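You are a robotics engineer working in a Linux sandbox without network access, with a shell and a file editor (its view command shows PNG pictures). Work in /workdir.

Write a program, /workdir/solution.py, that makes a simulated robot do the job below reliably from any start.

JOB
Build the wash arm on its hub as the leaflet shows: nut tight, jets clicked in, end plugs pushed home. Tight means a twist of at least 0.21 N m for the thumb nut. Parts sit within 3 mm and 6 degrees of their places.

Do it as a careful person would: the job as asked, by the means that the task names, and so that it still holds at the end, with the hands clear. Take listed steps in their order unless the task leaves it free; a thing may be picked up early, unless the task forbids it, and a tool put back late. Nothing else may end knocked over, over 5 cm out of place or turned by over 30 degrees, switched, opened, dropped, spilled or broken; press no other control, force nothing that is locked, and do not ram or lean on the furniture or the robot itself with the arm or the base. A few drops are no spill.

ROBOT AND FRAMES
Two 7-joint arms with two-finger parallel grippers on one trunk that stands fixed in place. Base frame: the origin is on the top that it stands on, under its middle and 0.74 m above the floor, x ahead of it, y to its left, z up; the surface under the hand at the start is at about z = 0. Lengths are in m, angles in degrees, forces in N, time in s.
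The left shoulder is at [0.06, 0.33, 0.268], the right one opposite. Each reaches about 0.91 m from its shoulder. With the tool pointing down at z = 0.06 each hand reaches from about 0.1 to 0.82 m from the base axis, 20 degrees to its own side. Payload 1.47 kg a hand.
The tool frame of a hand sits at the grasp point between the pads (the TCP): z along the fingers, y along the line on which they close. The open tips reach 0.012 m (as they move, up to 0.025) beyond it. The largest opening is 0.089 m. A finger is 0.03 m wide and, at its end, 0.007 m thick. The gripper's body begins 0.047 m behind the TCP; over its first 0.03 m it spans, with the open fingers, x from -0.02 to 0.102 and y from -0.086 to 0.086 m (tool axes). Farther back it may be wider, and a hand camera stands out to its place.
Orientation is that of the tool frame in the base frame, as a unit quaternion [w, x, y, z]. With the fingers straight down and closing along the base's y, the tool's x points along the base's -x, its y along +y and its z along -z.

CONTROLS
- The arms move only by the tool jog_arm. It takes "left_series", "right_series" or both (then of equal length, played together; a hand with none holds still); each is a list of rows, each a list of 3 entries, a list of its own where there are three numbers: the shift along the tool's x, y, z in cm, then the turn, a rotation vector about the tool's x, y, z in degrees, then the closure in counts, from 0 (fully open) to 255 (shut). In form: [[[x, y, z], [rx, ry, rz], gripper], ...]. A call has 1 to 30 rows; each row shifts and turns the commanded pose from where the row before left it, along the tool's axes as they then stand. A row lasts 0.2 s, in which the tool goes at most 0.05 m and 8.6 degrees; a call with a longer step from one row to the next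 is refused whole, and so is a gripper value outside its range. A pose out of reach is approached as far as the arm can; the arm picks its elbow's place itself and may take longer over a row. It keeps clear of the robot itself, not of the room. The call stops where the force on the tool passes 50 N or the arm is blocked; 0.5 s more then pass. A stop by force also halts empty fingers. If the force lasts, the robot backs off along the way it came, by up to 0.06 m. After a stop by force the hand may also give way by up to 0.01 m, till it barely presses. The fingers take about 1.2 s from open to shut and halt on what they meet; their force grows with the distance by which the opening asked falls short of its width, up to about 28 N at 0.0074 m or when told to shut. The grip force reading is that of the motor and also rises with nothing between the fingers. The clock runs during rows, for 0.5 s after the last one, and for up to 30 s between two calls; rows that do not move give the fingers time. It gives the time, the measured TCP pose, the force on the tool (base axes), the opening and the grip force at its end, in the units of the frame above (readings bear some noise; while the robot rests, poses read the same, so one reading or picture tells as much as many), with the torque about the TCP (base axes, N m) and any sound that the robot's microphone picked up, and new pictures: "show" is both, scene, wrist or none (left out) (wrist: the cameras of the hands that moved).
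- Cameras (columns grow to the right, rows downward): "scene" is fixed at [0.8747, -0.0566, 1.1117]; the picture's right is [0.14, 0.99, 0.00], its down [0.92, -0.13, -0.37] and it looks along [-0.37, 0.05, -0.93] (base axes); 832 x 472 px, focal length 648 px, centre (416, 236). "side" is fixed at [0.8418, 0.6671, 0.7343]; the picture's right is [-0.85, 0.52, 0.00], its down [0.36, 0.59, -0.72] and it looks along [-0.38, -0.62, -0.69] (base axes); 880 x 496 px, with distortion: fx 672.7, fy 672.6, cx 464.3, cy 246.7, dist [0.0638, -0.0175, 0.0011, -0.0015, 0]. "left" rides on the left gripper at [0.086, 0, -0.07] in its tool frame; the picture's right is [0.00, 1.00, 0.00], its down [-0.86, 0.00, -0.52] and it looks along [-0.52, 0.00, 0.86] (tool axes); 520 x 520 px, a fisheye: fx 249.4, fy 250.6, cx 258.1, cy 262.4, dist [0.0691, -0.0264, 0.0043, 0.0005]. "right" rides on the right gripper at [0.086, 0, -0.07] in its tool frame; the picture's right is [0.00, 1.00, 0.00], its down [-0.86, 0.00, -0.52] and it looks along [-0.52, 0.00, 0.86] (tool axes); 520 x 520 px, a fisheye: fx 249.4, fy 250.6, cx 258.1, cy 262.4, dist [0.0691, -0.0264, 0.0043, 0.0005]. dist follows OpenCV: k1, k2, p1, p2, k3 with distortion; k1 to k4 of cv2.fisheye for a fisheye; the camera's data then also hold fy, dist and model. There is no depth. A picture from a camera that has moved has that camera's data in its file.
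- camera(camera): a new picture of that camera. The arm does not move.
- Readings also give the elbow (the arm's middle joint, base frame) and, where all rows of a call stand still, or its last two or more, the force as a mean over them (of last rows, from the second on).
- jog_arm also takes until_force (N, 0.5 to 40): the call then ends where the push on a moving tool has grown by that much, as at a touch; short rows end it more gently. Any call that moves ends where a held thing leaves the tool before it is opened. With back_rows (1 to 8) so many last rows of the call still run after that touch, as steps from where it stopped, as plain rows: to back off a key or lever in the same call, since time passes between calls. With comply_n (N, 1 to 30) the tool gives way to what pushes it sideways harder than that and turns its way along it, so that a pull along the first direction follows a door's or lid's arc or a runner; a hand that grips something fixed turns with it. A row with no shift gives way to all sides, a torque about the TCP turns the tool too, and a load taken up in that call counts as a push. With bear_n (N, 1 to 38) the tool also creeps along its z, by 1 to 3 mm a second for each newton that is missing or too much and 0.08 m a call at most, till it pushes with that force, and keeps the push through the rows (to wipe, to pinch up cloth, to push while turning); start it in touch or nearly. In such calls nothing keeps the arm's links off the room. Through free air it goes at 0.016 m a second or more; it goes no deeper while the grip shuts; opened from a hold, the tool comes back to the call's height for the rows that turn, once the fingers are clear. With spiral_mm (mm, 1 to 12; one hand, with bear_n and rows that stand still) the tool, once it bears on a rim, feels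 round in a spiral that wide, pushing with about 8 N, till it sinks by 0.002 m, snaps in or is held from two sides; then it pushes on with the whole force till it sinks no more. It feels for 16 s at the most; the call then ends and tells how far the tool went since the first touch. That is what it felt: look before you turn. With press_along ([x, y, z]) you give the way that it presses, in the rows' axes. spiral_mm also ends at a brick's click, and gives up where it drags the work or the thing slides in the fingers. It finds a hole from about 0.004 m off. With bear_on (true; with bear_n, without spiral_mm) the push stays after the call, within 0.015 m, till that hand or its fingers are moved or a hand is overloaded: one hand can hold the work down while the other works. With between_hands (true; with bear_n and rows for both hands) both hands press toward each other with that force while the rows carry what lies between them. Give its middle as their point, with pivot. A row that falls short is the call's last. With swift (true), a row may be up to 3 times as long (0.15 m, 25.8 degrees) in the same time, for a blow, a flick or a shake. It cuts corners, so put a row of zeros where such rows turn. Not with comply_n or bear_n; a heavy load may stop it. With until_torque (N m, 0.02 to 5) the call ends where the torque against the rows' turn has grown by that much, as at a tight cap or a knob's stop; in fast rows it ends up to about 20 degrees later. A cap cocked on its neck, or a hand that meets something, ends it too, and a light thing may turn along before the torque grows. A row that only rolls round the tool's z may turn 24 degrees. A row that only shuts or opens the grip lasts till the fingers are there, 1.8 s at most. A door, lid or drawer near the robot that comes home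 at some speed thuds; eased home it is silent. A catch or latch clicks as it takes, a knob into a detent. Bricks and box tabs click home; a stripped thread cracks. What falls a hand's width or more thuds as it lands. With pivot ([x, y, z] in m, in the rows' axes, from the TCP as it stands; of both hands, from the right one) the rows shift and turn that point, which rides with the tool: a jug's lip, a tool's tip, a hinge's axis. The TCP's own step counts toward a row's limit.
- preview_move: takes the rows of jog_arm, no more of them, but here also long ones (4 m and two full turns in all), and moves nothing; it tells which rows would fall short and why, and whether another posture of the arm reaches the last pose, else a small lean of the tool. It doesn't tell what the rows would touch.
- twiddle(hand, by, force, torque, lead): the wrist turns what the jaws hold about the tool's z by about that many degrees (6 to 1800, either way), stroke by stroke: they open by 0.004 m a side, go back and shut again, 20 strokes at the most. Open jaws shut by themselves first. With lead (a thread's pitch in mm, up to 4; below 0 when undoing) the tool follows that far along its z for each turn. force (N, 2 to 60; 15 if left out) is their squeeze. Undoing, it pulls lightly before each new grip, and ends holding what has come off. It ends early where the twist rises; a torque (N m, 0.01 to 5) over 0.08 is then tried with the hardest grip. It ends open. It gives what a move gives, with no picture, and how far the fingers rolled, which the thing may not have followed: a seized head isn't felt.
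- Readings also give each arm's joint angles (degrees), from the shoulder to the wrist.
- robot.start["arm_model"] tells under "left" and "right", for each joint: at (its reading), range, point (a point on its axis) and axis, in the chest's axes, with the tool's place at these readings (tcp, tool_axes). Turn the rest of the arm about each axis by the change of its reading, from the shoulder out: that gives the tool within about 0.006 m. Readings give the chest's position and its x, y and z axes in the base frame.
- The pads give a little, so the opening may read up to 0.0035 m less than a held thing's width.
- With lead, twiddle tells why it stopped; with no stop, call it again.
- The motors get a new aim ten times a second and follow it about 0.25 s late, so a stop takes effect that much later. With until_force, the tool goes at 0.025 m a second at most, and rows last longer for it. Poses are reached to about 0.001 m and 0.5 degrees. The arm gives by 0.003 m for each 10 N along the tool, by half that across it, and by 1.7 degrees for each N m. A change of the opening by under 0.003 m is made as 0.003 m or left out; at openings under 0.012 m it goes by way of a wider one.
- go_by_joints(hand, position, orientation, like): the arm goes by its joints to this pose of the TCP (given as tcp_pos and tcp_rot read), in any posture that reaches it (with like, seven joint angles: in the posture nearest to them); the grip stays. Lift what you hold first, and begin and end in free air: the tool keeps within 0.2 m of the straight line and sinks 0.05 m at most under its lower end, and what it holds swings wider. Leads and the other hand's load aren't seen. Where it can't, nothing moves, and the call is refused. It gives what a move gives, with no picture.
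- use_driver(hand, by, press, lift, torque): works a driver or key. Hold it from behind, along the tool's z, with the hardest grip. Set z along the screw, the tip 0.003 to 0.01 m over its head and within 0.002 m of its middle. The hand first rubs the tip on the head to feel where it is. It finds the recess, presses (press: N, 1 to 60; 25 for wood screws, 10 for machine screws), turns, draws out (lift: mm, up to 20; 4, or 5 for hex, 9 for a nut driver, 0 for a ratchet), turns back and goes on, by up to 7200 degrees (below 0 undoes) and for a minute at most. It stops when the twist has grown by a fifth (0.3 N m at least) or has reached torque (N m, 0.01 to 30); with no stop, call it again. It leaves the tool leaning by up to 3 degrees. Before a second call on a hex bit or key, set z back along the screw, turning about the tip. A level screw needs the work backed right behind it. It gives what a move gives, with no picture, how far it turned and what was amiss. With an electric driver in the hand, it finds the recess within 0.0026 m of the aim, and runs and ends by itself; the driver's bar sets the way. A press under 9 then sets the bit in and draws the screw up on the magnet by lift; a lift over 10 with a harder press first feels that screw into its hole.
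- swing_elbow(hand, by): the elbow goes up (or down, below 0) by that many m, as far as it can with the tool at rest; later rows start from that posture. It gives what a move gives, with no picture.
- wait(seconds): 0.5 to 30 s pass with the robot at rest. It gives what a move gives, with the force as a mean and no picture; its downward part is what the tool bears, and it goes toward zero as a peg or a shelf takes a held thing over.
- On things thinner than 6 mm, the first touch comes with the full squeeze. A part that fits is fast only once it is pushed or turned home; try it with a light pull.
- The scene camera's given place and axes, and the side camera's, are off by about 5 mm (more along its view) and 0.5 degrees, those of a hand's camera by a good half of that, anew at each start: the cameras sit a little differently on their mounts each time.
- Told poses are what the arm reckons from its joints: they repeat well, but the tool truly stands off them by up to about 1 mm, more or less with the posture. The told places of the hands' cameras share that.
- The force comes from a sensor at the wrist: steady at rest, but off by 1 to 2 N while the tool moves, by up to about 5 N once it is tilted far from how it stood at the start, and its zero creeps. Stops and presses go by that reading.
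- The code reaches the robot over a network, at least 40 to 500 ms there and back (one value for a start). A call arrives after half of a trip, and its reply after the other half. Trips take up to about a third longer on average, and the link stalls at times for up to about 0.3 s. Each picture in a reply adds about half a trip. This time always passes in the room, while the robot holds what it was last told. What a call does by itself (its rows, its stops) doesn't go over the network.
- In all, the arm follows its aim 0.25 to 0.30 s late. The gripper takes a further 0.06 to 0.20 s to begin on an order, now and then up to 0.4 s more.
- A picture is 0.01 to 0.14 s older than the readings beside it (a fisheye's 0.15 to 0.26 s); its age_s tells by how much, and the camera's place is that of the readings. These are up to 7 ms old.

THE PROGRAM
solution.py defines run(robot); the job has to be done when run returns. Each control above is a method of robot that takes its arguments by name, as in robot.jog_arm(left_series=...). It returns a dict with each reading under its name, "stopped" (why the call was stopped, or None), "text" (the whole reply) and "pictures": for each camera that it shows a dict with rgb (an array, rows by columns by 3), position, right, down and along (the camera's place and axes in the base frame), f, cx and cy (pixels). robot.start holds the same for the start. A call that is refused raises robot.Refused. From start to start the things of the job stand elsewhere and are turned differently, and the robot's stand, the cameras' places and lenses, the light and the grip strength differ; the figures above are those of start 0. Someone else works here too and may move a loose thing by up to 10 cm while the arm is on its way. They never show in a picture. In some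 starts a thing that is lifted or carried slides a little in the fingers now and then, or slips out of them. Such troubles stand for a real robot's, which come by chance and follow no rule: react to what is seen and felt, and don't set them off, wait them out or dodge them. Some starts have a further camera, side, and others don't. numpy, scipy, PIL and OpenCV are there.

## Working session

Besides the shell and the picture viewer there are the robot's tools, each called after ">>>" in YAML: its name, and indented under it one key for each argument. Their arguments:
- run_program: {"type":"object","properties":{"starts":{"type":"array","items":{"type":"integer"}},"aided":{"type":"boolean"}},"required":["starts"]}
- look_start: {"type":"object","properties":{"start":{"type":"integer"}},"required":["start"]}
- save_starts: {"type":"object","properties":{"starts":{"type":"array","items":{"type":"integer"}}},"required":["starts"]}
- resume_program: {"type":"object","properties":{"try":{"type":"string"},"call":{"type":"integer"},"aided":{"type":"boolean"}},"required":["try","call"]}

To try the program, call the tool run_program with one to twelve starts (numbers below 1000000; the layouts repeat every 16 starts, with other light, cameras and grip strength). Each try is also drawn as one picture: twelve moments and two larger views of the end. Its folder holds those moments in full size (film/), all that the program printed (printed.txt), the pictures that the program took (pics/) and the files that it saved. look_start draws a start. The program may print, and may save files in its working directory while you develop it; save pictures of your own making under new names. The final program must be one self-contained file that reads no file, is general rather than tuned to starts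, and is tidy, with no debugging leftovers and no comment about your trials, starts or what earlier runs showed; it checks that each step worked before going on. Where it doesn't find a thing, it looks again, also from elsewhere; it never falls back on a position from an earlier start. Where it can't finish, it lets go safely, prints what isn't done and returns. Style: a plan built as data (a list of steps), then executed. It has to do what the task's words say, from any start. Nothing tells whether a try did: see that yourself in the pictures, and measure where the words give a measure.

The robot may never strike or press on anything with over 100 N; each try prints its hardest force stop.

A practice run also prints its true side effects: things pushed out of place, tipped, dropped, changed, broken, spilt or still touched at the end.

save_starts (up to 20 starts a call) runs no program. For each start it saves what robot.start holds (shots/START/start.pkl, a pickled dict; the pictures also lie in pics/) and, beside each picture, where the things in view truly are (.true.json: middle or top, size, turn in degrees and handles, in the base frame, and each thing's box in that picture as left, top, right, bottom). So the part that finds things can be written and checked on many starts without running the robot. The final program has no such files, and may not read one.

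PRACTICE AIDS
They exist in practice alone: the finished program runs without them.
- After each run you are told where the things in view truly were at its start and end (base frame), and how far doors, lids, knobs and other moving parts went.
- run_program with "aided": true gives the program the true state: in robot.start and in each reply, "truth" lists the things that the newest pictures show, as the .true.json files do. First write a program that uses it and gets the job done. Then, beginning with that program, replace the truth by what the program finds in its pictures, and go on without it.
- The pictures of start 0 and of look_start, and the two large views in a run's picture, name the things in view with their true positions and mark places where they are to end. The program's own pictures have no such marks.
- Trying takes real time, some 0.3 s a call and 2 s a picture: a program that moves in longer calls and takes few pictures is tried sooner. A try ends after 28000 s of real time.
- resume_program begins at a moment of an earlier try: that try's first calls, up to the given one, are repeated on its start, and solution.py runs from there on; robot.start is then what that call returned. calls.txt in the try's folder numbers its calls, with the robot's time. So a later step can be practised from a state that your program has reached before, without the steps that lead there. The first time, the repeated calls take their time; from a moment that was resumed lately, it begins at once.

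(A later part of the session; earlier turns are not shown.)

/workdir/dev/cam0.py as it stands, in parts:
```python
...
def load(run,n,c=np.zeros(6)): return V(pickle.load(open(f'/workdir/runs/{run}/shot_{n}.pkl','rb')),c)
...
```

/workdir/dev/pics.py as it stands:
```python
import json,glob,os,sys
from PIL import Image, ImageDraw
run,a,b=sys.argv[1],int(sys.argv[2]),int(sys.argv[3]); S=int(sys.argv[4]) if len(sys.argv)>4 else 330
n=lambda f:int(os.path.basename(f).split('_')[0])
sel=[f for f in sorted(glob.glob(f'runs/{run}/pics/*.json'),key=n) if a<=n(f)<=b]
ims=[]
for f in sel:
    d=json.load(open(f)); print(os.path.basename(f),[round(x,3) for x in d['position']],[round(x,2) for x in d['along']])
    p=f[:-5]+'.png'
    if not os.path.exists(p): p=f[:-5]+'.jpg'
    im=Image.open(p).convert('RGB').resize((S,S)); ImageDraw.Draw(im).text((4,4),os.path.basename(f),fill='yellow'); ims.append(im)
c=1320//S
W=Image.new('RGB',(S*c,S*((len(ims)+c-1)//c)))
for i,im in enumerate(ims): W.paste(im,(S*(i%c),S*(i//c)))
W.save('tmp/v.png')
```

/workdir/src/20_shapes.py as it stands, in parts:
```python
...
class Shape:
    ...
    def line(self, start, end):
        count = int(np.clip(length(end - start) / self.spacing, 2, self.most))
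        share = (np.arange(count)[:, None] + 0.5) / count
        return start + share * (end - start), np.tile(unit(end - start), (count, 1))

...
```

>>> run_program:
  starts: [3031,4000,4002,4003,4004,4006,4007,4009,4011,4012,4013,4014]
  aided: false

```text
start 3031: the program ran to its end; ended at 1849 s after 688 calls; force stops 0; side effects: none; picture: runs/046_start3031/film.png
truly, at the start (base frame, m): wash arm hub middle [0.462, 0.073, 0.047], turned -141.0 degrees; bearing ring middle [0.46, 0.275, 0.023], turned 90.0 degrees; wash arm middle [0.406, -0.283, 0.026], turned 116.0 degrees; end plug middle [0.4, 0.295, 0.029], turned -90.0 degrees; end plug middle [0.4, 0.365, 0.029], turned 90.0 degrees; brass spacer middle [0.603, 0.359, 0.014], turned 141.0 degrees; blue jet middle [0.511, 0.229, 0.008], turned 143.0 degrees; blue jet middle [0.515, 0.33, 0.021], turned 90.0 degrees; red jet middle [0.563, 0.236, 0.008], turned -4.0 degrees; blue jet middle [0.368, 0.427, 0.008], turned 73.0 degrees; blue jet middle [0.612, 0.425, 0.008], turned 6.0 degrees; red jet middle [0.515, 0.28, 0.021], turned 90.0 degrees; thumb nut middle [0.481, 0.458, 0.009], turned -131.0 degrees; yellow drying board middle [0.476, -0.269, 0.008], turned 99.0 degrees; green drying board middle [0.48, 0.33, 0.013], turned 90.0 degrees; blue saucer middle [0.38, 0.6, 0.018], turned 90.0 degrees
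truly, at the end (base frame, m): wash arm hub middle [0.462, 0.073, 0.047], turned -141.0 degrees; bearing ring middle [0.462, 0.073, 0.035], turned 89.0 degrees; wash arm middle [0.462, 0.073, 0.055], turned -140.0 degrees; end plug middle [0.335, -0.033, 0.055], turned -140.0 degrees; end plug middle [0.589, 0.178, 0.055], turned 40.0 degrees; brass spacer middle [0.462, 0.073, 0.076], turned 69.0 degrees; blue jet middle [0.393, 0.016, 0.069], turned -85.0 degrees; blue jet middle [0.425, 0.042, 0.069], turned 162.0 degrees; red jet middle [0.362, -0.01, 0.069], turned 168.0 degrees; blue jet middle [0.53, 0.129, 0.069], turned 156.0 degrees; blue jet middle [0.499, 0.103, 0.069], turned 152.0 degrees; red jet middle [0.562, 0.156, 0.069], turned 8.0 degrees; thumb nut middle [0.462, 0.073, 0.088], turned -144.0 degrees
The wash arm is built.

start 4000: the program ran to its end; ended at 4264 s after 1744 calls; force stops 0; side effects: none; picture: runs/046_start4000/film.png
truly, at the start (base frame, m): wash arm hub middle [0.424, -0.094, 0.047], turned 121.0 degrees; bearing ring middle [0.461, 0.228, 0.023], turned -36.0 degrees; wash arm middle [0.529, -0.385, 0.025], turned 52.0 degrees; end plug middle [0.4, 0.195, 0.029], turned -90.0 degrees; end plug middle [0.4, 0.265, 0.029], turned 90.0 degrees; brass spacer middle [0.586, 0.138, 0.014], turned -51.0 degrees; blue jet middle [0.565, 0.23, 0.021], turned 90.0 degrees; blue jet middle [0.434, 0.132, 0.008], turned -117.0 degrees; red jet middle [0.565, 0.18, 0.021], turned 90.0 degrees; blue jet middle [0.568, 0.329, 0.008], turned 121.0 degrees; blue jet middle [0.611, 0.298, 0.008], turned -80.0 degrees; red jet middle [0.515, 0.18, 0.021], turned 90.0 degrees; thumb nut middle [0.46,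 0.285, 0.027], turned 90.0 degrees; blue saucer middle [0.38, 0.5, 0.018], turned 90.0 degrees; green drying board middle [0.48, 0.23, 0.013], turned 90.0 degrees; wash arm leaflet middle [0.181, -0.032, 0.133], turned 96.0 degrees
truly, at the end (base frame, m): wash arm hub middle [0.424, -0.094, 0.047], turned 121.0 degrees; bearing ring middle [0.424, -0.095, 0.035], turned -36.0 degrees; wash arm middle [0.424, -0.095, 0.055], turned 42.0 degrees; end plug middle [0.4, 0.195, 0.029], turned -90.0 degrees; end plug middle [0.4, 0.265, 0.029], turned 90.0 degrees; brass spacer middle [0.424, -0.094, 0.076], turned 58.0 degrees; blue jet middle [0.491, -0.036, 0.07], turned -47.0 degrees; blue jet middle [0.389, -0.127, 0.07], turned -99.0 degrees; red jet middle [0.565, 0.18, 0.021], turned 90.0 degrees; blue jet middle [0.46, -0.063, 0.07], turned 76.0 degrees; blue jet middle [0.316, -0.585, 0.008], turned 58.0 degrees; red jet middle [0.515, 0.18, 0.021], turned 90.0 degrees; thumb nut middle [0.424, -0.094, 0.088], turned 117.0 degrees
Could not fit the middle jet on the second side: the blue jet slipped out of the fingers.
Could not fit the middle jet on the second side: no blue jet is to be seen.
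Could not fit the middle jet on the second side: no blue jet is to be seen.
Could not fit the middle jet on the second side: no blue jet is to be seen.
Could not fit the middle jet on the second side: no blue jet is to be seen.
Could not fit the middle jet on the second side: no blue jet is to be seen.
Could not fit the middle jet on the second side: no blue jet is to be seen.
Could not fit the middle jet on the second side: no blue jet is to be seen.
Not done: fit the middle jet on the second side; fit the outer jet on the first side; fit the outer jet on the second side; click in the inner jet on the first side; click in the inner jet on the second side; click in the middle jet on the first side; click in the middle jet on the second side; click in the outer jet on the first side; click in the outer jet on the second side; fit the first end plug; fit the second end plug; push both end plugs home; look the wash arm over

start 4002: the program ran to its end; ended at 1256 s after 445 calls; force stops 0; side effects: none; picture: runs/046_start4002/film.png
truly, at the start (base frame, m): wash arm hub middle [0.539, -0.129, 0.047], turned -32.0 degrees; bearing ring middle [0.529, 0.17, 0.023], turned -67.0 degrees; wash arm middle [0.527, -0.401, 0.025], turned 52.0 degrees; end plug middle [0.4, 0.195, 0.029], turned -90.0 degrees; end plug middle [0.4, 0.265, 0.029], turned 90.0 degrees; brass spacer middle [0.516, 0.324, 0.014], turned -150.0 degrees; blue jet middle [0.348, 0.3, 0.008], turned -37.0 degrees; blue jet middle [0.608, 0.225, 0.008], turned 46.0 degrees; red jet middle [0.611, 0.134, 0.008], turned -74.0 degrees; blue jet middle [0.611, 0.299, 0.008], turned -4.0 degrees; blue jet middle [0.565, 0.28, 0.021], turned 90.0 degrees; red jet middle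 [0.604, 0.178, 0.008], turned -84.0 degrees; thumb nut middle [0.512, 0.27, 0.027], turned 169.0 degrees; green drying board middle [0.48, 0.23, 0.013], turned 90.0 degrees; blue saucer middle [0.38, 0.5, 0.018], turned 90.0 degrees; glass holder middle [0.26, 0.497, 0.035], turned 90.0 degrees
truly, at the end (base frame, m): wash arm hub middle [0.539, -0.129, 0.047], turned -32.0 degrees; bearing ring middle [0.539, -0.129, 0.035], turned -67.0 degrees; wash arm middle [0.54, -0.129, 0.055], turned 39.0 degrees; end plug middle [0.4, 0.195, 0.029], turned -90.0 degrees; end plug middle [0.4, 0.265, 0.029], turned 90.0 degrees; brass spacer middle [0.539, -0.13, 0.076], turned -173.0 degrees; blue jet middle [0.609, -0.074, 0.07], turned 110.0 degrees; blue jet middle [0.47, -0.184, 0.07], turned 105.0 degrees; red jet middle [0.61, 0.161, 0.008], turned 88.0 degrees; blue jet middle [0.577, -0.099, 0.07], turned 100.0 degrees; blue jet middle [0.502, -0.159, 0.07], turned -23.0 degrees; red jet middle [0.608, 0.181, 0.008], turned 16.0 degrees; thumb nut middle [0.539, -0.129, 0.088], turned 100.0 degrees
Could not fit the thumb nut: the nut slipped out of the fingers.
Could not fit the outer jet on the first side: no hand can get there.
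Could not fit the outer jet on the first side: no hand can get there.
Could not fit the outer jet on the first side: no hand can get there.
Could not fit the outer jet on the first side: no hand can get there.
Could not fit the outer jet on the first side: no hand can get there.
Could not fit the outer jet on the first side: no hand can get there.
Could not fit the outer jet on the first side: no hand can get there.
Could not fit the outer jet on the first side: no hand can get there.
Not done: fit the outer jet on the first side; fit the outer jet on the second side; click in the inner jet on the first side; click in the inner jet on the second side; click in the middle jet on the first side; click in the middle jet on the second side; click in the outer jet on the first side; click in the outer jet on the second side; fit the first end plug; fit the second end plug; push both end plugs home; look the wash arm over

start 4003: the program ran to its end; ended at 1117 s after 400 calls; force stops 0; side effects: none; picture: runs/046_start4003/film.png
truly, at the start (base frame, m): wash arm hub middle [0.442, -0.501, 0.047], turned 78.0 degrees; bearing ring middle [0.416, -0.3, 0.023], turned -156.0 degrees; wash arm middle [0.485, -0.86, 0.025], turned 80.0 degrees; end plug middle [0.35, -0.255, 0.029], turned -90.0 degrees; end plug middle [0.35, -0.185, 0.029], turned 90.0 degrees; brass spacer middle [0.471, -0.312, 0.015], turned -76.0 degrees; blue jet middle [0.515, -0.22, 0.021], turned 90.0 degrees; blue jet middle [0.465, -0.22, 0.021], turned 90.0 degrees; red jet middle [0.557, -0.294, 0.011], turned -77.0 degrees; blue jet middle [0.559, -0.15, 0.008], turned 66.0 degrees; blue jet middle [0.515, -0.17, 0.021], turned 90.0 degrees; red jet middle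 [0.528, -0.319, 0.008], turned -76.0 degrees; thumb nut middle [0.37, -0.122, 0.013], turned 73.0 degrees; blue saucer middle [0.33, 0.05, 0.018], turned 90.0 degrees; glass holder middle [0.21, 0.047, 0.035], turned 90.0 degrees; white serving board middle [0.235, 0.05, 0.005], turned 90.0 degrees
truly, at the end (base frame, m): wash arm hub middle [0.442, -0.502, 0.047], turned 78.0 degrees; wash arm middle [0.442, -0.501, 0.055], turned 140.0 degrees; end plug middle [0.35, -0.255, 0.029], turned -90.0 degrees; end plug middle [0.35, -0.185, 0.029], turned 90.0 degrees; brass spacer middle [0.442, -0.502, 0.076], turned 158.0 degrees; blue jet middle [0.51, -0.559, 0.07], turned 65.0 degrees; blue jet middle [0.478, -0.532, 0.07], turned 50.0 degrees; red jet middle [0.557, -0.294, 0.011], turned -77.0 degrees; blue jet middle [0.496, -0.314, 0.008], turned -88.0 degrees; blue jet middle [0.405, -0.471, 0.07], turned 65.0 degrees; red jet middle [0.528, -0.319, 0.008], turned -76.0 degrees; thumb nut middle [0.442, -0.502, 0.088], turned 82.0 degrees
Could not fit the brass spacer: the spacer slipped out of the fingers.
Could not fit the middle jet on the second side: the blue jet slipped out of the fingers.
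Could not fit the middle jet on the second side: no hand can get there.
Could not fit the middle jet on the second side: no hand can get there.
Could not fit the middle jet on the second side: no hand can get there.
Could not fit the middle jet on the second side: no hand can get there.
Could not fit the middle jet on the second side: no hand can get there.
Could not fit the middle jet on the second side: no hand can get there.
Could not fit the middle jet on the second side: no hand can get there.
Not done: fit the middle jet on the second side; fit the outer jet on the first side; fit the outer jet on the second side; click in the inner jet on the first side; click in the inner jet on the second side; click in the middle jet on the first side; click in the middle jet on the second side; click in the outer jet on the first side; click in the outer jet on the second side; fit the first end plug; fit the second end plug; push both end plugs home; look the wash arm over

start 4004: the program ran to its end; ended at 1393 s after 571 calls; force stops 0; side effects: none; picture: runs/046_start4004/film.png
truly, at the start (base frame, m): wash arm hub middle [0.535, 0.021, 0.047], turned 169.0 degrees; bearing ring middle [0.46, 0.275, 0.023], turned 90.0 degrees; wash arm middle [0.498, -0.268, 0.026], turned 149.0 degrees; end plug middle [0.4, 0.295, 0.029], turned -90.0 degrees; end plug middle [0.4, 0.365, 0.029], turned 90.0 degrees; brass spacer middle [0.46, 0.33, 0.022], turned 90.0 degrees; blue jet middle [0.565, 0.33, 0.021], turned 90.0 degrees; blue jet middle [0.515, 0.33, 0.021], turned 90.0 degrees; red jet middle [0.565, 0.28, 0.021], turned 90.0 degrees; blue jet middle [0.515, 0.38, 0.021], turned 90.0 degrees; blue jet middle [0.526, 0.424,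 0.008], turned -179.0 degrees; red jet middle [0.535, 0.227, 0.008], turned 50.0 degrees; thumb nut middle [0.46, 0.385, 0.027], turned 90.0 degrees; wash arm leaflet middle [0.183, -0.044, 0.133], turned 90.0 degrees; blue saucer middle [0.38, 0.6, 0.018], turned 90.0 degrees; glass holder middle [0.26, 0.597, 0.035], turned 90.0 degrees
truly, at the end (base frame, m): wash arm hub middle [0.535, 0.021, 0.047], turned 169.0 degrees; bearing ring middle [0.535, 0.021, 0.035], turned 90.0 degrees; wash arm middle [0.535, 0.021, 0.055], turned -136.0 degrees; end plug middle [0.416, -0.093, 0.055], turned -136.0 degrees; end plug middle [0.654, 0.135, 0.055], turned 44.0 degrees; brass spacer middle [0.535, 0.021, 0.076], turned 90.0 degrees; blue jet middle [0.6, 0.082, 0.069], turned 150.0 degrees; blue jet middle [0.501, -0.012, 0.069], turned 144.0 degrees; red jet middle [0.629, 0.111, 0.069], turned 150.0 degrees; blue jet middle [0.57, 0.054, 0.069], turned 132.0 degrees; blue jet middle [0.471, -0.041, 0.069], turned 136.0 degrees; red jet middle [0.441, -0.069, 0.069], turned 136.0 degrees; thumb nut middle [0.535, 0.021, 0.088], turned 70.0 degrees
The wash arm is built.

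start 4006: the program ran to its end; ended at 1456 s after 530 calls; force stops 0; side effects: none; picture: runs/046_start4006/film.png
truly, at the start (base frame, m): wash arm hub middle [0.454, -0.007, 0.047], turned 95.0 degrees; bearing ring middle [0.444, 0.258, 0.023], turned 100.0 degrees; wash arm middle [0.457, -0.294, 0.026], turned -116.0 degrees; end plug middle [0.386, 0.238, 0.029], turned -59.0 degrees; end plug middle [0.355, 0.385, 0.029], turned -25.0 degrees; brass spacer middle [0.374, 0.311, 0.022], turned -143.0 degrees; blue jet middle [0.538, 0.331, 0.021], turned 100.0 degrees; blue jet middle [0.489, 0.322, 0.021], turned 100.0 degrees; red jet middle [0.547, 0.281, 0.021], turned 100.0 degrees; blue jet middle [0.48, 0.371, 0.021], turned 100.0 degrees; blue jet middle [0.53, 0.38, 0.021], turned 100.0 degrees; red jet middle [0.498, 0.273, 0.021], turned 100.0 degrees; thumb nut middle [0.529, 0.428, 0.012], turned -8.0 degrees; yellow drying board middle [0.481, -0.263, 0.008], turned 75.0 degrees; wash arm leaflet middle [0.165, 0.018, 0.133], turned 90.0 degrees; green drying board middle [0.455, 0.316, 0.013], turned 100.0 degrees
truly, at the end (base frame, m): wash arm hub middle [0.454, -0.007, 0.047], turned 95.0 degrees; bearing ring middle [0.454, -0.007, 0.035], turned 95.0 degrees; wash arm middle [0.454, -0.006, 0.055], turned 131.0 degrees; end plug middle [0.562, -0.131, 0.055], turned -49.0 degrees; end plug middle [0.346, 0.119, 0.055], turned 131.0 degrees; brass spacer middle [0.454, -0.007, 0.076], turned -128.0 degrees; blue jet middle [0.396, 0.061, 0.069], turned 49.0 degrees; blue jet middle [0.486, -0.043, 0.069], turned 55.0 degrees; red jet middle [0.369, 0.092, 0.069], turned -89.0 degrees; blue jet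 middle [0.512, -0.074, 0.069], turned 61.0 degrees; blue jet middle [0.423, 0.03, 0.069], turned -112.0 degrees; red jet middle [0.539, -0.105, 0.069], turned 52.0 degrees; thumb nut middle [0.454, -0.007, 0.088], turned -23.0 degrees
Could not fit the bearing ring: the ring slipped out of the fingers.
The wash arm is built.

start 4007: the program ran to its end; ended at 1998 s after 746 calls; force stops 0; side effects: none; picture: runs/046_start4007/film.png
truly, at the start (base frame, m): wash arm hub middle [0.462, 0.073, 0.047], turned -141.0 degrees; bearing ring middle [0.46, 0.275, 0.023], turned 90.0 degrees; wash arm middle [0.406, -0.283, 0.026], turned 116.0 degrees; end plug middle [0.4, 0.295, 0.029], turned -90.0 degrees; end plug middle [0.4, 0.365, 0.029], turned 90.0 degrees; brass spacer middle [0.603, 0.359, 0.014], turned 141.0 degrees; blue jet middle [0.511, 0.229, 0.008], turned 143.0 degrees; blue jet middle [0.515, 0.33, 0.021], turned 90.0 degrees; red jet middle [0.563, 0.236, 0.008], turned -4.0 degrees; blue jet middle [0.368, 0.427, 0.008], turned 73.0 degrees; blue jet middle [0.612, 0.425, 0.008], turned 6.0 degrees; red jet middle [0.515, 0.28, 0.021], turned 90.0 degrees; thumb nut middle [0.481, 0.458, 0.009], turned -131.0 degrees; yellow drying board middle [0.476, -0.269, 0.008], turned 99.0 degrees; green drying board middle [0.48, 0.33, 0.013], turned 90.0 degrees; wash arm leaflet middle [0.159, 0.016, 0.133], turned 89.0 degrees
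truly, at the end (base frame, m): wash arm hub middle [0.462, 0.072, 0.047], turned -141.0 degrees; bearing ring middle [0.462, 0.073, 0.035], turned 91.0 degrees; wash arm middle [0.462, 0.072, 0.055], turned 44.0 degrees; end plug middle [0.344, -0.044, 0.055], turned -136.0 degrees; end plug middle [0.58, 0.187, 0.055], turned 44.0 degrees; brass spacer middle [0.462, 0.072, 0.076], turned 98.0 degrees; blue jet middle [0.398, 0.01, 0.069], turned -109.0 degrees; blue jet middle [0.496, 0.105, 0.069], turned -36.0 degrees; red jet middle [0.555, 0.163, 0.069], turned 41.0 degrees; blue jet middle [0.525, 0.134, 0.069], turned -1.0 degrees; blue jet middle [0.427, 0.038, 0.069], turned -18.0 degrees; red jet middle [0.369, -0.019, 0.069], turned 123.0 degrees; thumb nut middle [0.462, 0.072, 0.088], turned -61.0 degrees
Could not fit the thumb nut: the fingers missed the nut.
Could not fit the middle jet on the first side: the fingers met something on their way to the blue jet.
The wash arm is built.

start 4009: the program ran to its end; ended at 1490 s after 626 calls; force stops 0; side effects: none; picture: runs/046_start4009/film.png
truly, at the start (base frame, m): wash arm hub middle [0.496, -0.073, 0.047], turned -5.0 degrees; bearing ring middle [0.46, 0.175, 0.023], turned 90.0 degrees; wash arm middle [0.438, -0.367, 0.026], turned -33.0 degrees; end plug middle [0.4, 0.195, 0.029], turned -90.0 degrees; end plug middle [0.4, 0.265, 0.029], turned 90.0 degrees; brass spacer middle [0.46, 0.23, 0.022], turned 90.0 degrees; blue jet middle [0.565, 0.23, 0.021], turned 90.0 degrees; blue jet middle [0.445, 0.328, 0.008], turned 0.0 degrees; red jet middle [0.565, 0.18, 0.021], turned 90.0 degrees; blue jet middle [0.515, 0.28, 0.021], turned 90.0 degrees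; blue jet middle [0.36, 0.32, 0.008], turned 103.0 degrees; red jet middle [0.515, 0.18, 0.021], turned 90.0 degrees; thumb nut middle [0.491, 0.333, 0.015], turned -162.0 degrees; green drying board middle [0.48, 0.23, 0.013], turned 90.0 degrees; wash arm leaflet middle [0.175, -0.002, 0.133], turned 93.0 degrees; blue saucer middle [0.38, 0.5, 0.018], turned 90.0 degrees
truly, at the end (base frame, m): wash arm hub middle [0.496, -0.073, 0.047], turned -6.0 degrees; bearing ring middle [0.496, -0.073, 0.035], turned 88.0 degrees; wash arm middle [0.496, -0.073, 0.055], turned -31.0 degrees; end plug middle [0.637, -0.157, 0.055], turned -31.0 degrees; end plug middle [0.354, 0.012, 0.055], turned 149.0 degrees; brass spacer middle [0.495, -0.073, 0.076], turned 89.0 degrees; blue jet middle [0.537, -0.097, 0.069], turned 63.0 degrees; blue jet middle [0.572, -0.118, 0.069], turned -154.0 degrees; red jet middle [0.607, -0.139, 0.069], turned 44.0 degrees; blue jet middle [0.455, -0.048, 0.069], turned 57.0 degrees; blue jet middle [0.419, -0.027, 0.069], turned -96.0 degrees; red jet middle [0.384, -0.006, 0.069], turned 60.0 degrees; thumb nut middle [0.496, -0.073, 0.088], turned 20.0 degrees
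The wash arm is built.

start 4011: the program ran to its end; ended at 1593 s after 597 calls; force stops 0; side effects: none; picture: runs/046_start4011/film.png
truly, at the start (base frame, m): wash arm hub middle [0.433, -0.567, 0.047], turned 88.0 degrees; bearing ring middle [0.4, -0.285, 0.023], turned 105.0 degrees; wash arm middle [0.454, -0.861, 0.026], turned 96.0 degrees; end plug middle [0.353, -0.346, 0.02], turned -52.0 degrees; end plug middle [0.302, -0.227, 0.029], turned -126.0 degrees; brass spacer middle [0.386, -0.232, 0.022], turned 105.0 degrees; blue jet middle [0.56, -0.247, 0.008], turned 98.0 degrees; blue jet middle [0.44, -0.218, 0.021], turned 105.0 degrees; red jet middle [0.559, -0.287, 0.008], turned 79.0 degrees; blue jet middle [0.427, -0.17, 0.021], turned 105.0 degrees; blue jet middle [0.452, -0.114, 0.008], turned 90.0 degrees; red jet middle [0.452, -0.267, 0.021], turned 105.0 degrees; thumb nut middle [0.373, -0.179, 0.027], turned 105.0 degrees; blue saucer middle [0.33, 0.05, 0.018], turned 90.0 degrees; wash arm leaflet middle [0.095, -0.615, 0.133], turned 94.0 degrees; green drying board middle [0.406, -0.227, 0.013], turned 105.0 degrees
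truly, at the end (base frame, m): wash arm hub middle [0.433, -0.567, 0.047], turned 87.0 degrees; bearing ring middle [0.433, -0.567, 0.035], turned 103.0 degrees; wash arm middle [0.433, -0.566, 0.055], turned -69.0 degrees; end plug middle [0.492, -0.72, 0.055], turned -69.0 degrees; end plug middle [0.373, -0.412, 0.055], turned 111.0 degrees; brass spacer middle [0.432, -0.567, 0.076], turned 104.0 degrees; blue jet middle [0.415, -0.522, 0.069], turned 9.0 degrees; blue jet middle [0.401, -0.483, 0.069], turned 67.0 degrees; red jet middle [0.48, -0.687, 0.069], turned -1.0 degrees; blue jet middle [0.465, -0.649, 0.069], turned -175.0 degrees; blue jet middle [0.45, -0.611, 0.069], turned 3.0 degrees; red jet middle [0.386, -0.445, 0.069], turned -123.0 degrees; thumb nut middle [0.433, -0.567, 0.088], turned -33.0 degrees
The wash arm is built.

start 4012: the program ran to its end; ended at 1838 s after 672 calls; force stops 0; side effects: none; picture: runs/046_start4012/film.png
truly, at the start (base frame, m): wash arm hub middle [0.432, -0.05, 0.047], turned -136.0 degrees; bearing ring middle [0.462, 0.133, 0.014], turned 71.0 degrees; wash arm middle [0.536, -0.403, 0.026], turned -78.0 degrees; end plug middle [0.4, 0.195, 0.029], turned -90.0 degrees; end plug middle [0.4, 0.265, 0.029], turned 90.0 degrees; brass spacer middle [0.402, 0.324, 0.013], turned 12.0 degrees; blue jet middle [0.589, 0.327, 0.008], turned 36.0 degrees; blue jet middle [0.515, 0.23, 0.021], turned 90.0 degrees; red jet middle [0.607, 0.179, 0.008], turned 6.0 degrees; blue jet middle [0.488, 0.333, 0.008], turned -77.0 degrees; blue jet middle [0.565, 0.28, 0.021], turned 90.0 degrees; red jet middle [0.53, 0.132, 0.008], turned 165.0 degrees; thumb nut middle [0.46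, 0.285, 0.027], turned 90.0 degrees; blue saucer middle [0.38, 0.5, 0.018], turned 90.0 degrees; wash arm leaflet middle [0.187, 0.015, 0.133], turned 92.0 degrees; glass holder middle [0.26, 0.497, 0.035], turned 90.0 degrees
truly, at the end (base frame, m): wash arm hub middle [0.432, -0.05, 0.047], turned -137.0 degrees; bearing ring middle [0.432, -0.049, 0.035], turned 40.0 degrees; wash arm middle [0.432, -0.049, 0.055], turned -67.0 degrees; end plug middle [0.498, -0.201, 0.055], turned -67.0 degrees; end plug middle [0.366, 0.102, 0.055], turned 113.0 degrees; brass spacer middle [0.432, -0.049, 0.076], turned 52.0 degrees; blue jet middle [0.468, -0.131, 0.069], turned -149.0 degrees; blue jet middle [0.451, -0.094, 0.069], turned 22.0 degrees; red jet middle [0.484, -0.169, 0.069], turned -100.0 degrees; blue jet middle [0.397, 0.032, 0.069], turned 31.0 degrees; blue jet middle [0.413, -0.005, 0.069], turned 27.0 degrees; red jet middle [0.381, 0.07, 0.069], turned 29.0 degrees; thumb nut middle [0.432, -0.05, 0.088], turned 15.0 degrees
Could not fit the wash arm: the arm slipped out of the fingers.
Could not fit the inner jet on the second side: no hand can get there.
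The wash arm is built.

start 4013: the program ran to its end; ended at 1496 s after 630 calls; force stops 0; side effects: none; picture: runs/046_start4013/film.png
truly, at the start (base frame, m): wash arm hub middle [0.418, -0.581, 0.047], turned -123.0 degrees; bearing ring middle [0.525, -0.227, 0.023], turned 176.0 degrees; wash arm middle [0.418, -0.865, 0.025], turned 36.0 degrees; end plug middle [0.35, -0.255, 0.029], turned -90.0 degrees; end plug middle [0.35, -0.185, 0.029], turned 90.0 degrees; brass spacer middle [0.41, -0.22, 0.022], turned 90.0 degrees; blue jet middle [0.506, -0.316, 0.008], turned -148.0 degrees; blue jet middle [0.368, -0.319, 0.008], turned 158.0 degrees; red jet middle [0.515, -0.27, 0.021], turned 90.0 degrees; blue jet middle [0.465, -0.17, 0.021], turned 90.0 degrees; blue jet middle [0.515, -0.17, 0.021], turned 90.0 degrees; red jet middle [0.465, -0.27, 0.021], turned 90.0 degrees; thumb nut middle [0.41, -0.165, 0.027], turned 90.0 degrees; blue saucer middle [0.33, 0.05, 0.018], turned 90.0 degrees; green drying board middle [0.43, -0.22, 0.013], turned 90.0 degrees; red napkin middle [0.482, 0.227, 0.028], its own corners [[0.503, 0.197, 0.001], [0.484, 0.351, 0.001], [0.386, 0.163, 0.027], [0.468, 0.078, 0.009]], 21% lying open
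truly, at the end (base frame, m): wash arm hub middle [0.418, -0.581, 0.047], turned -123.0 degrees; bearing ring middle [0.418, -0.581, 0.035], turned 173.0 degrees; wash arm middle [0.418, -0.581, 0.055], turned 104.0 degrees; end plug middle [0.377, -0.421, 0.055], turned 104.0 degrees; end plug middle [0.459, -0.741, 0.055], turned -76.0 degrees; brass spacer middle [0.417, -0.581, 0.076], turned 82.0 degrees; blue jet middle [0.396, -0.495, 0.069], turned -159.0 degrees; blue jet middle [0.44, -0.667, 0.069], turned -160.0 degrees; red jet middle [0.45, -0.707, 0.069], turned -167.0 degrees; blue jet middle [0.406, -0.534, 0.069], turned -163.0 degrees; blue jet middle [0.43, -0.627, 0.069], turned -165.0 degrees; red jet middle [0.386, -0.455, 0.069], turned -149.0 degrees; thumb nut middle [0.418, -0.581, 0.088], turned -59.0 degrees
The wash arm is built.

start 4014: the program ran to its end; ended at 2310 s after 959 calls; force stops 0; side effects: none; picture: runs/046_start4014/film.png
truly, at the start (base frame, m): wash arm hub middle [0.425, -0.048, 0.047], turned 21.0 degrees; bearing ring middle [0.46, 0.175, 0.023], turned 90.0 degrees; wash arm middle [0.505, -0.376, 0.026], turned 161.0 degrees; end plug middle [0.4, 0.195, 0.029], turned -90.0 degrees; end plug middle [0.4, 0.265, 0.029], turned 90.0 degrees; brass spacer middle [0.494, 0.273, 0.022], turned -158.0 degrees; blue jet middle [0.565, 0.23, 0.021], turned 90.0 degrees; blue jet middle [0.515, 0.23, 0.021], turned 90.0 degrees; red jet middle [0.508, 0.127, 0.008], turned 158.0 degrees; blue jet middle [0.503, 0.333, 0.008], turned -126.0 degrees; blue jet middle [0.565, 0.28, 0.021], turned 90.0 degrees; red jet middle [0.515, 0.18, 0.021], turned 90.0 degrees; thumb nut middle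 [0.441, 0.334, 0.015], turned -179.0 degrees; wash arm leaflet middle [0.159, -0.009, 0.133], turned 91.0 degrees; green drying board middle [0.48, 0.23, 0.013], turned 90.0 degrees; blue saucer middle [0.38, 0.5, 0.018], turned 90.0 degrees
truly, at the end (base frame, m): wash arm hub middle [0.426, -0.049, 0.047], turned 20.0 degrees; bearing ring middle [0.426, -0.049, 0.035], turned 90.0 degrees; wash arm middle [0.426, -0.049, 0.055], turned 126.0 degrees; end plug middle [0.522, -0.182, 0.055], turned -54.0 degrees; end plug middle [0.33, 0.086, 0.055], turned 126.0 degrees; brass spacer middle [0.426, -0.049, 0.076], turned -158.0 degrees; blue jet middle [0.374, 0.024, 0.069], turned -32.0 degrees; blue jet middle [0.478, -0.121, 0.069], turned 97.0 degrees; red jet middle [0.35, 0.057, 0.069], turned -118.0 degrees; blue jet middle [0.398, -0.01, 0.069], turned -128.0 degrees; blue jet middle [0.454, -0.087, 0.069], turned 30.0 degrees; red jet middle [0.502, -0.154, 0.069], turned 63.0 degrees; thumb nut middle [0.426, -0.049, 0.088], turned -6.0 degrees
Could not fit the inner jet on the second side: the inner jet on the second side does not go in.
Could not fit the inner jet on the second side: the inner jet on the second side does not go in.
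Could not fit the inner jet on the second side: the blue jet is not where it was.
Could not fit the outer jet on the first side: the outer jet on the first side does not go in.
Could not fit the outer jet on the second side: the red jet slipped out of the fingers.
Could not look the wash arm over: an end plug still stands out.
The wash arm is built.
```

```bash
cd /workdir; ls runs/046_start4002/pics/*.png | sed 's/.*\///' | tail -75 | tr '\n' ' '; echo; ls runs/046_start4003/pics/*.png | sed 's/.*\///' | tail -60 | tr '\n' ' '
```

```text
268_left.png 269_left.png 273_left.png 276_left.png 282_left.png 284_left.png 292_right.png 293_right.png 299_right.png 300_right.png 309_right.png 311_right.png 318_left.png 319_left.png 326_left.png 327_left.png 331_left.png 337_left.png 339_left.png 342_left.png 343_left.png 348_left.png 349_left.png 359_left.png 361_left.png 367_right.png 368_right.png 376_right.png 377_right.png 382_right.png 387_right.png 389_right.png 395_left.png 396_left.png 399_left.png 400_left.png 403_left.png 404_left.png 409_scene.png 410_scene.png 413_left.png 414_left.png 416_left.png 417_left.png 425_right.png 426_right.png 432_left.png 434_left.png 436_left.png 437_left.png 440_left.png 441_left.png 444_left.png 445_left.png 450_right.png 452_right.png 454_right.png 458_left.png 460_left.png 462_left.png 464_scene.png 467_right.png 468_right.png 470_right.png 471_right.png 473_right.png 474_right.png 480_left.png 481_left.png 483_left.png 484_left.png 487_left.png 489_left.png 492_left.png 493_left.png 
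280_right.png 284_right.png 285_right.png 291_right.png 292_right.png 296_right.png 299_right.png 302_right.png 306_right.png 311_right.png 313_right.png 315_right.png 316_right.png 322_right.png 323_right.png 328_right.png 333_right.png 335_right.png 339_right.png 340_right.png 345_right.png 346_right.png 355_right.png 356_right.png 357_right.png 358_right.png 361_right.png 362_right.png 366_scene.png 367_scene.png 370_right.png 371_right.png 377_left.png 378_left.png 380_left.png 381_left.png 388_right.png 389_right.png 392_right.png 393_right.png 396_right.png 397_right.png 402_right.png 404_right.png 406_right.png 410_left.png 412_left.png 414_left.png 416_side.png 418_scene.png 421_right.png 422_right.png 428_left.png 429_left.png 431_left.png 432_left.png 439_right.png 440_right.png 443_right.png 444_right.png 
```

```bash
cd /workdir; python3 dev/pics.py 046_start4002 395 437 260 >/dev/null; cp tmp/v.png tmp/v1.png; python3 dev/pics.py 046_start4003 339 397 260 >/dev/null; cp tmp/v.png tmp/v2.png
```

```text
(no output)
```

View /workdir/tmp/v1.png

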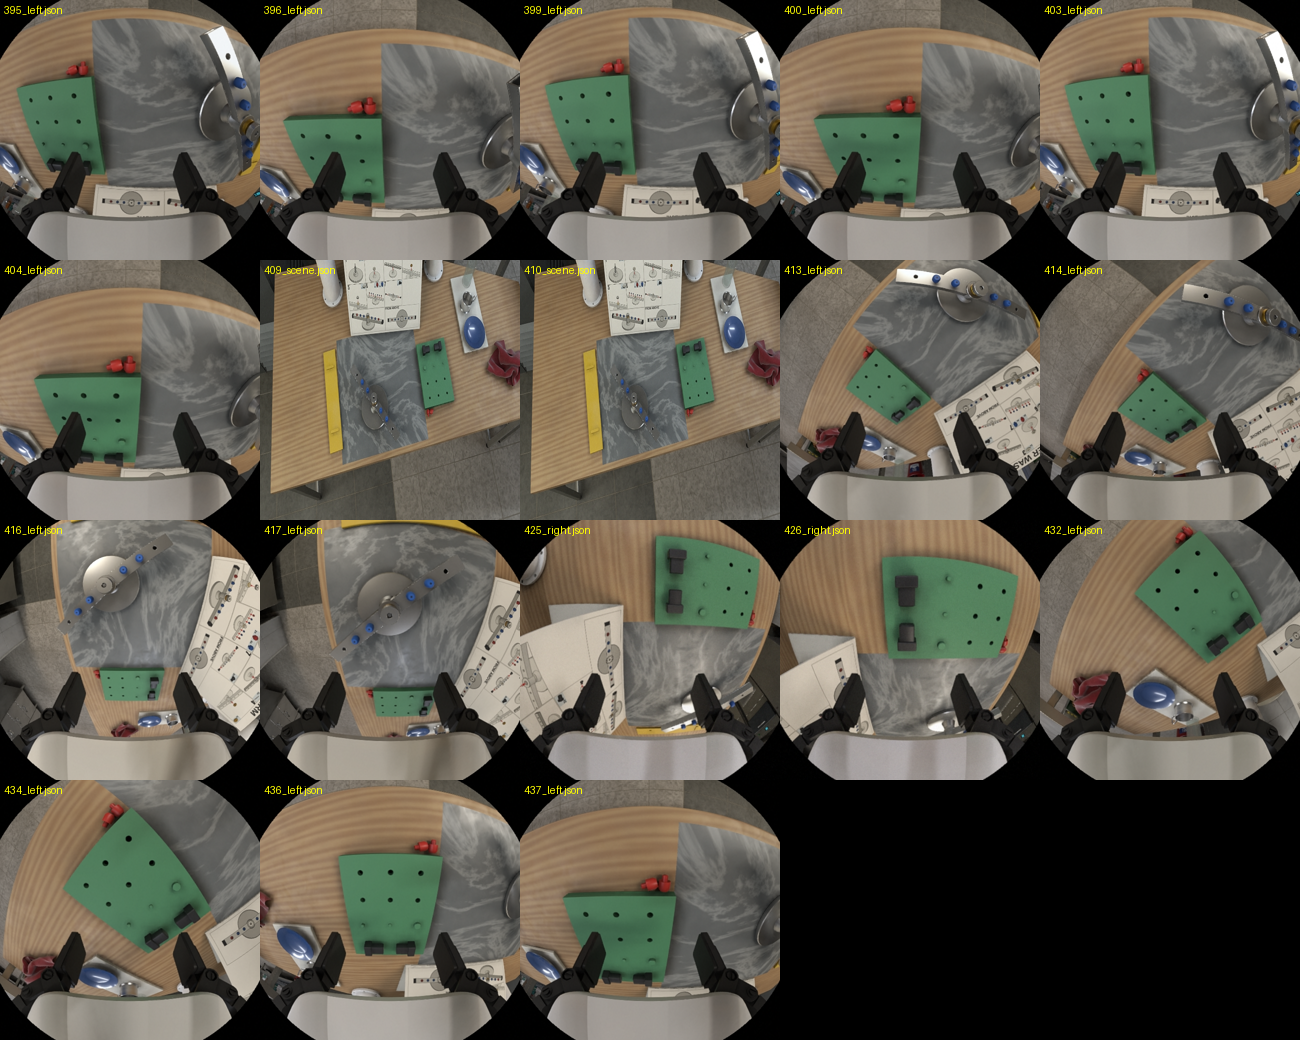

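View /workdir/tmp/v2.png

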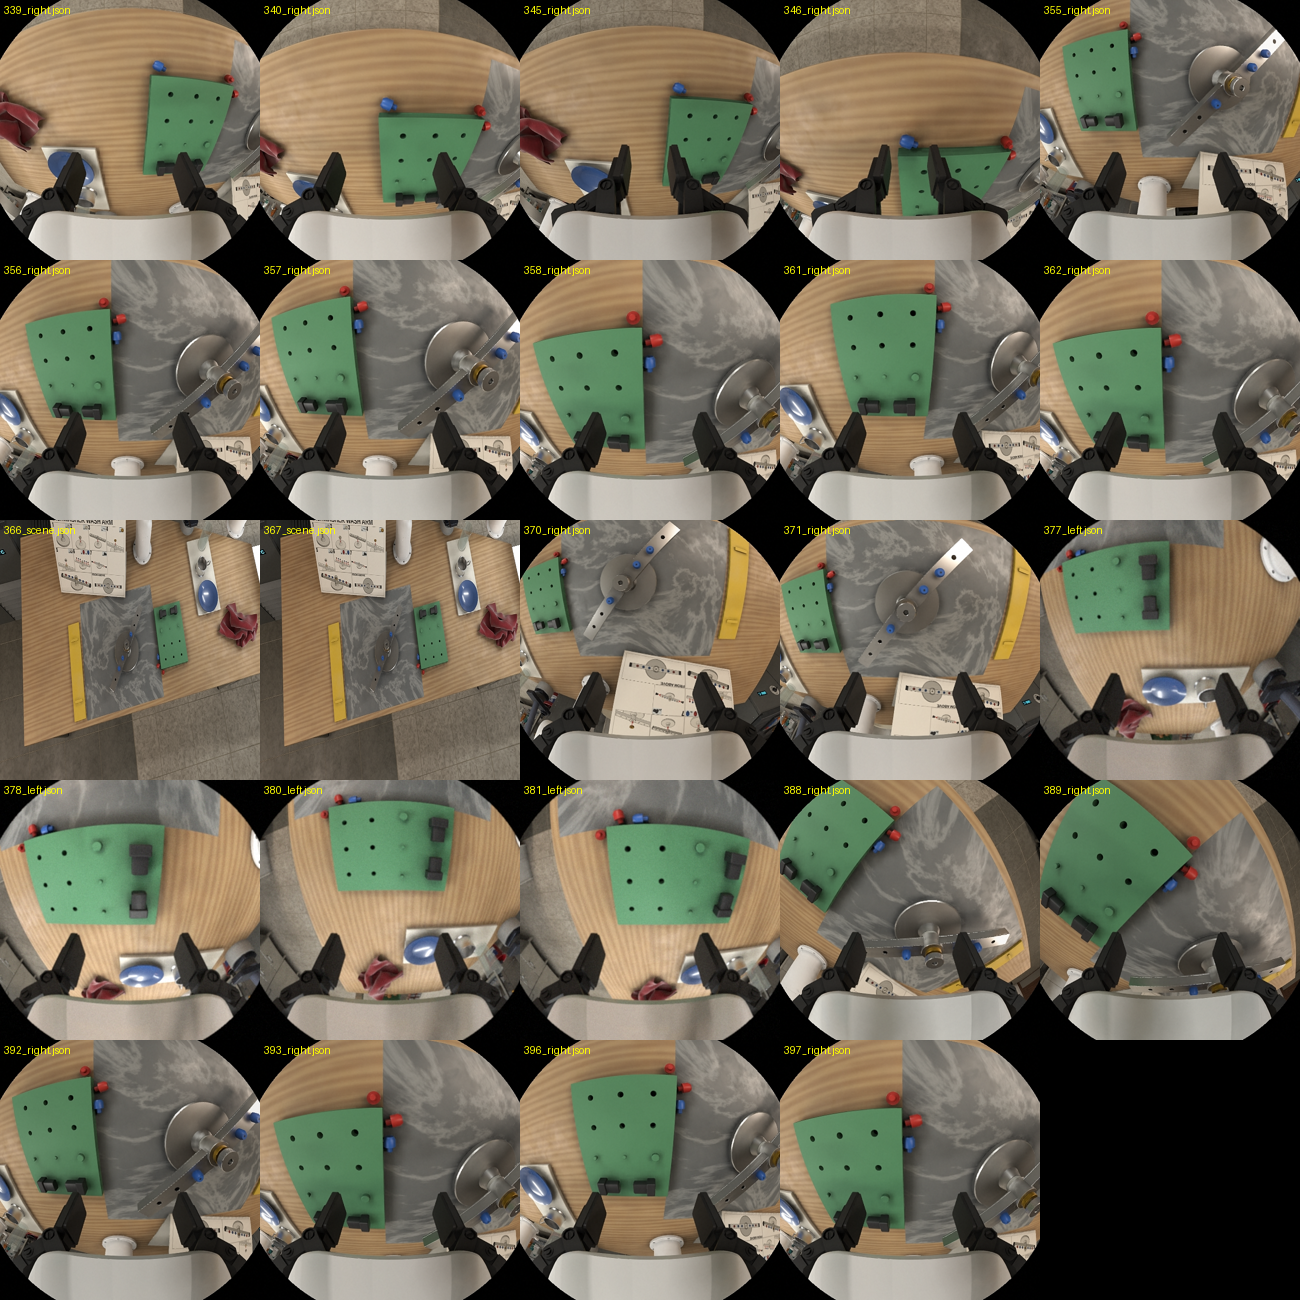

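```bash
cd /workdir; grep -n "^def ground" -A6 src/*.py | cut -d- -f3-; grep -n "^def clearance" -A16 src/*.py | cut -d- -f3-; grep -n "^def downward" -A5 src/*.py | cut -d- -f3-; grep -n "^SHAPES" -A24 src/20_shapes.py | cut -d- -f2- | cut -c1-190; grep -n "^def gripper" -A22 src/*.py | cut -d- -f3- | cut -c1-170; cat tmp/opt.py; cat tmp/drop.py | head -30
```

```text
src/40_finding.py:71:def ground(points, supports, inset=0.0):
    """The height of the table, or of what lies flat on it, under each point."""
    height = np.zeros(np.shape(points)[:-1])
    for support in supports:
        within = support.distance(points * (1, 1, 0) + (support.place[2] + 5 * MM) * Z) < -inset
        height = np.maximum(height, within * TOPS[support.kind])
    return height
src/20_shapes.py:172:def clearance(movers, obstacles, enough=0.03):
    """The least gap between two groups of things, as far as it is under what is enough."""
    places = np.reshape([obstacle.place for obstacle in obstacles], (-1, 3))
    for mover in movers:
        points = mover.points()
        for obstacle, distance in zip(obstacles, mover.distance(places)):
            if distance - obstacle.shape.radius < enough:
                enough = min(enough, obstacle.distance(points).min(), mover.distance(obstacle.points()).min())
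    return enough


src/50_kinematics.py:83:def downward(place, yaw, pitch=0.0):
    """A tool pose with the fingers down and the camera toward yaw; pitch lifts the camera's side."""
    return flat(place, yaw) @ turn(X, 180) @ turn(Y, pitch)


103:SHAPES = {
    "hub": Shape(cones=[(0, 74.8, 10.2, 74.7), (12, 24, 30, 17.7), (30, 8, 70.5, 8), (70.5, 8, 72, 6.8),
                        (72, 4, 93, 3.9)], spacing=3),
    "arm": Shape(cones=[(-16, 21, 16, 21)], boxes=[((0, 0, 0), (170, 15, 11))], bore=8.4, spacing=5,
                 marks=[(x, 11, 4) for x in JET_HOLES]),
    "bare arm": Shape(cones=[(-16, 21, 16, 21)], boxes=[((0, 0, 0), (170, 15, 11))], bore=8.4, spacing=2.5, most=40),
    "ring": Shape(cones=[(-4.5, 18, 4.5, 18)], bore=8.5, rounding=0.6),
    "spacer": Shape(cones=[(-4, 15, 4, 15)], bore=4.35, rounding=1.0),
    "nut": Shape(cones=[(-8.5, 9, -2.5, 9), (-2.5, 16, 8.5, 16)], bore=3.8, rounding=0.3),
    "red jet": JET,
    "blue jet": JET,
    "plug": Shape(boxes=[((0, 0, 13.25), (10.5, 14.25, 7.25)), ((0, 0, -7.4), (6.25, 10.75, 13.4))]),
    "board": Shape(boxes=[((0, 0, 9), (115, 85, 9))], spacing=8),
    "rest": Shape(boxes=[((0, 0, 5), (175, 35, 5))], spacing=8),
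    "tray": Shape(boxes=[((0, 0, 5), (155, 75, 5))], spacing=8),
    "leaflet": Shape(boxes=[((0, 0, 0), (150, 210, 1))], spacing=10),
    "table": Shape(boxes=[((0, 0, -500), (2000, 2000, 500))], spacing=2000),
    "link": Shape(cones=[(-60, 25, -25, 60), (-25, 60, 25, 60), (25, 60, 60, 25)], spacing=30),
    "link with berth": Shape(cones=[(-160, 66, -66, 160), (-66, 160, 66, 160), (66, 160, 160, 66)], spacing=80),
}
# The room to leave round things that are more than what shows: the board's pegs, the leaflet's stand, the crockery.
KEEP_OUT = {
    "board": Shape(boxes=[((0, 0, 9), (115, 85, 9)), ((-20, -55, 22), (7, 7, 4)), ((-20, 0, 22), (4, 4, 4)),
                          ((-20, 55, 22), (4, 4, 4))], spacing=8),
    "leaflet": Shape(boxes=[((0, 0, -20), (155, 215, 25))], spacing=20),
src/30_camera.py:19:def gripper_shapes(opening_mm):
    """The fingers with their links and the palm, and the rest of the hand with its camera."""
    def block(lower, upper):
        return np.add(lower, upper) / 2, np.abs(np.subtract(upper, lower)) / 2

    half, tip = opening_mm / 2, tip_reach(opening_mm * MM) / MM
    finger = [((-15, half, tip - 36), (15, half + 7.5, tip)), ((-12, half, tip - 36), (12, half + 14.5, tip - 7)),
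              ((-12, half, tip - 56), (12, half + 22, tip - 34)), ((-15, half / 3, -60), (15, half + 42, tip - 50))]
    front = [np.multiply(corners, (1, side, 1)) for corners in finger for side in (-1, 1)]
    front.append(((-22, -52, -77), (22, 52, -47)))
    back = [((-34, -52, -150), (34, 52, -77)), ((-40, -50, -280), (40, 56, -150)), ((-54, -18, -127), (-28, 18, -83)),
            ((30, -10, -125), (90, 10, -85)), ((76, -18, -100), (116, 18, -62))]
    return (Shape(boxes=[block(*corners) for corners in front], spacing=4),
            Shape(boxes=[block(*corners) for corners in back], spacing=12))


src/30_camera.py:35:def gripper(tool, opening):
    return [Thing("gripper", tool, shape=shape) for shape in gripper_shapes(round(opening / MM))]


def ramp(value, start, end):
    return np.clip((value - start) / (end - start), 0, 1)


def sample(image, pixels):
    """The image's values at a two-dimensional array of pixel positions."""
    pixels = pixels.astype(np.float32)
    return cv2.remap(image, pixels[..., 0], pixels[..., 1], cv2.INTER_LINEAR)


# Each rule takes how red and how blue a pixel is beside green, how grey it is, and how light.
USUAL_CAST = (0.04, -0.09)
COLOURS = {
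    "red jet": lambda red, blue, grey, light: ramp(red + 0.5 * blue, 0.2, 0.5),
    "blue jet": lambda red, blue, grey, light: ramp(blue - 0.4 * red, 0.15, 0.45),
    "board": lambda red, blue, grey, light: ramp(-red, 0.08, 0.25) * ramp(blue, 0.1, 0),
    "plug": lambda red, blue, grey, light: grey * ramp(light, -0.1, -0.6),
    **dict.fromkeys(("spacer", "rest"), lambda red, blue, grey, light: ramp(-blue, 0.35, 0.6) * ramp(red, -0.35, -0.15)),
    "tray": lambda red, blue, grey, light: np.maximum(grey * ramp(light, -0.5, 0), ramp(blue, 0.1, 0.3)),
_G.limit=8000

_G.limit=3600; _G.stop_after='brass spacer'; TRIES_PER_STEP=14
_rng=np.random.default_rng(); _seat_part=seat_part; _G.drops=0
def seat_part(b,hand,seat):
    if seat is not ARM or _G.drops>=3: return _seat_part(b,hand,seat)
    _G.drops+=1; r=plan_seating(b,hand,hand.load,seat,2*MM); u=_rng.uniform()
    if u<.5 and _G.drops<4:
        goal=moved(hand.aim,level(origin(r.lookout)-origin(hand.aim))); f=2*u
    else:
        start_on(b,r); goal=r.hover; f=_rng.uniform(0,1)
    goal=moved(goal,_rng.normal(size=3)*(.002,.002,0))
    P=between(hand.aim,goal,.02,8); k=int(f*len(P))
    if k: hand.jog(P[:k])
    b.last_seen['arm']=origin(hand.pose); hand.load=None; hand.closure=60; hand.jog(P[k:k+2]+P[k:k+2][-1:]*3)
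    t=[t for t in b.robot.camera(camera='scene')['truth']+b.robot.camera(camera=hand.side)['truth'] if t['name']=='wash arm']
    L(f'DROP u{u:.2f} f{f:.2f} from hub {(origin(hand.pose)-b.hub.place)/MM}',t and ((np.array(t[0]['centre'])-b.hub.place)/MM,t[0]['tilt'],t[0]['yaw'],t[0]['foot_top_z']))
    raise Setback('dropped')
_print=print
def print(*a,**k):
    if 'file' in k: _print(*a,**k)
```

```bash
cd /workdir; export OMP_NUM_THREADS=1; cat > tmp/tab.py <<'E'
import json,numpy as np,cv2
ims=[]
for run in ('046_start4000','046_start4003'):
    d=json.load(open(f'runs/{run}/pics/000_scene.json'))
    import glob
    f=sorted(glob.glob(f'runs/{run}/pics/*_scene.png'),key=lambda s:int(s.split('/')[-1].split('_')[0]))[-1]
    im=cv2.imread(f); P=np.array(d['position'])
    ys=np.arange(-1.3,1.1,.002); xs=np.arange(-.1,.8,.002)
    G=np.stack([*np.meshgrid(xs,ys,indexing='ij'),np.zeros((len(xs),len(ys)))],-1)-P
    z=G@d['along']; u=d['cx']+d['f']*(G@d['right'])/z; v=d['cy']+d['f']*(G@d['down'])/z
    o=cv2.remap(im,u.astype('f4'),v.astype('f4'),cv2.INTER_LINEAR)
    for y in np.arange(-1.2,1.1,.2):
        c=int((y+1.3)/.002); cv2.line(o,(c,0),(c,12),(0,255,255),1); cv2.putText(o,f'{y:.1f}',(c-12,26),0,.4,(0,255,255))
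    for x in np.arange(0,.8,.1):
        r=int((x+.1)/.002); cv2.line(o,(0,r),(12,r),(0,255,255),1); cv2.putText(o,f'{x:.1f}',(14,r+4),0,.4,(0,255,255))
    ims.append(o)
cv2.imwrite('tmp/v.png',np.vstack(ims))
E
python3 tmp/tab.py
```

```text
(no output)
```

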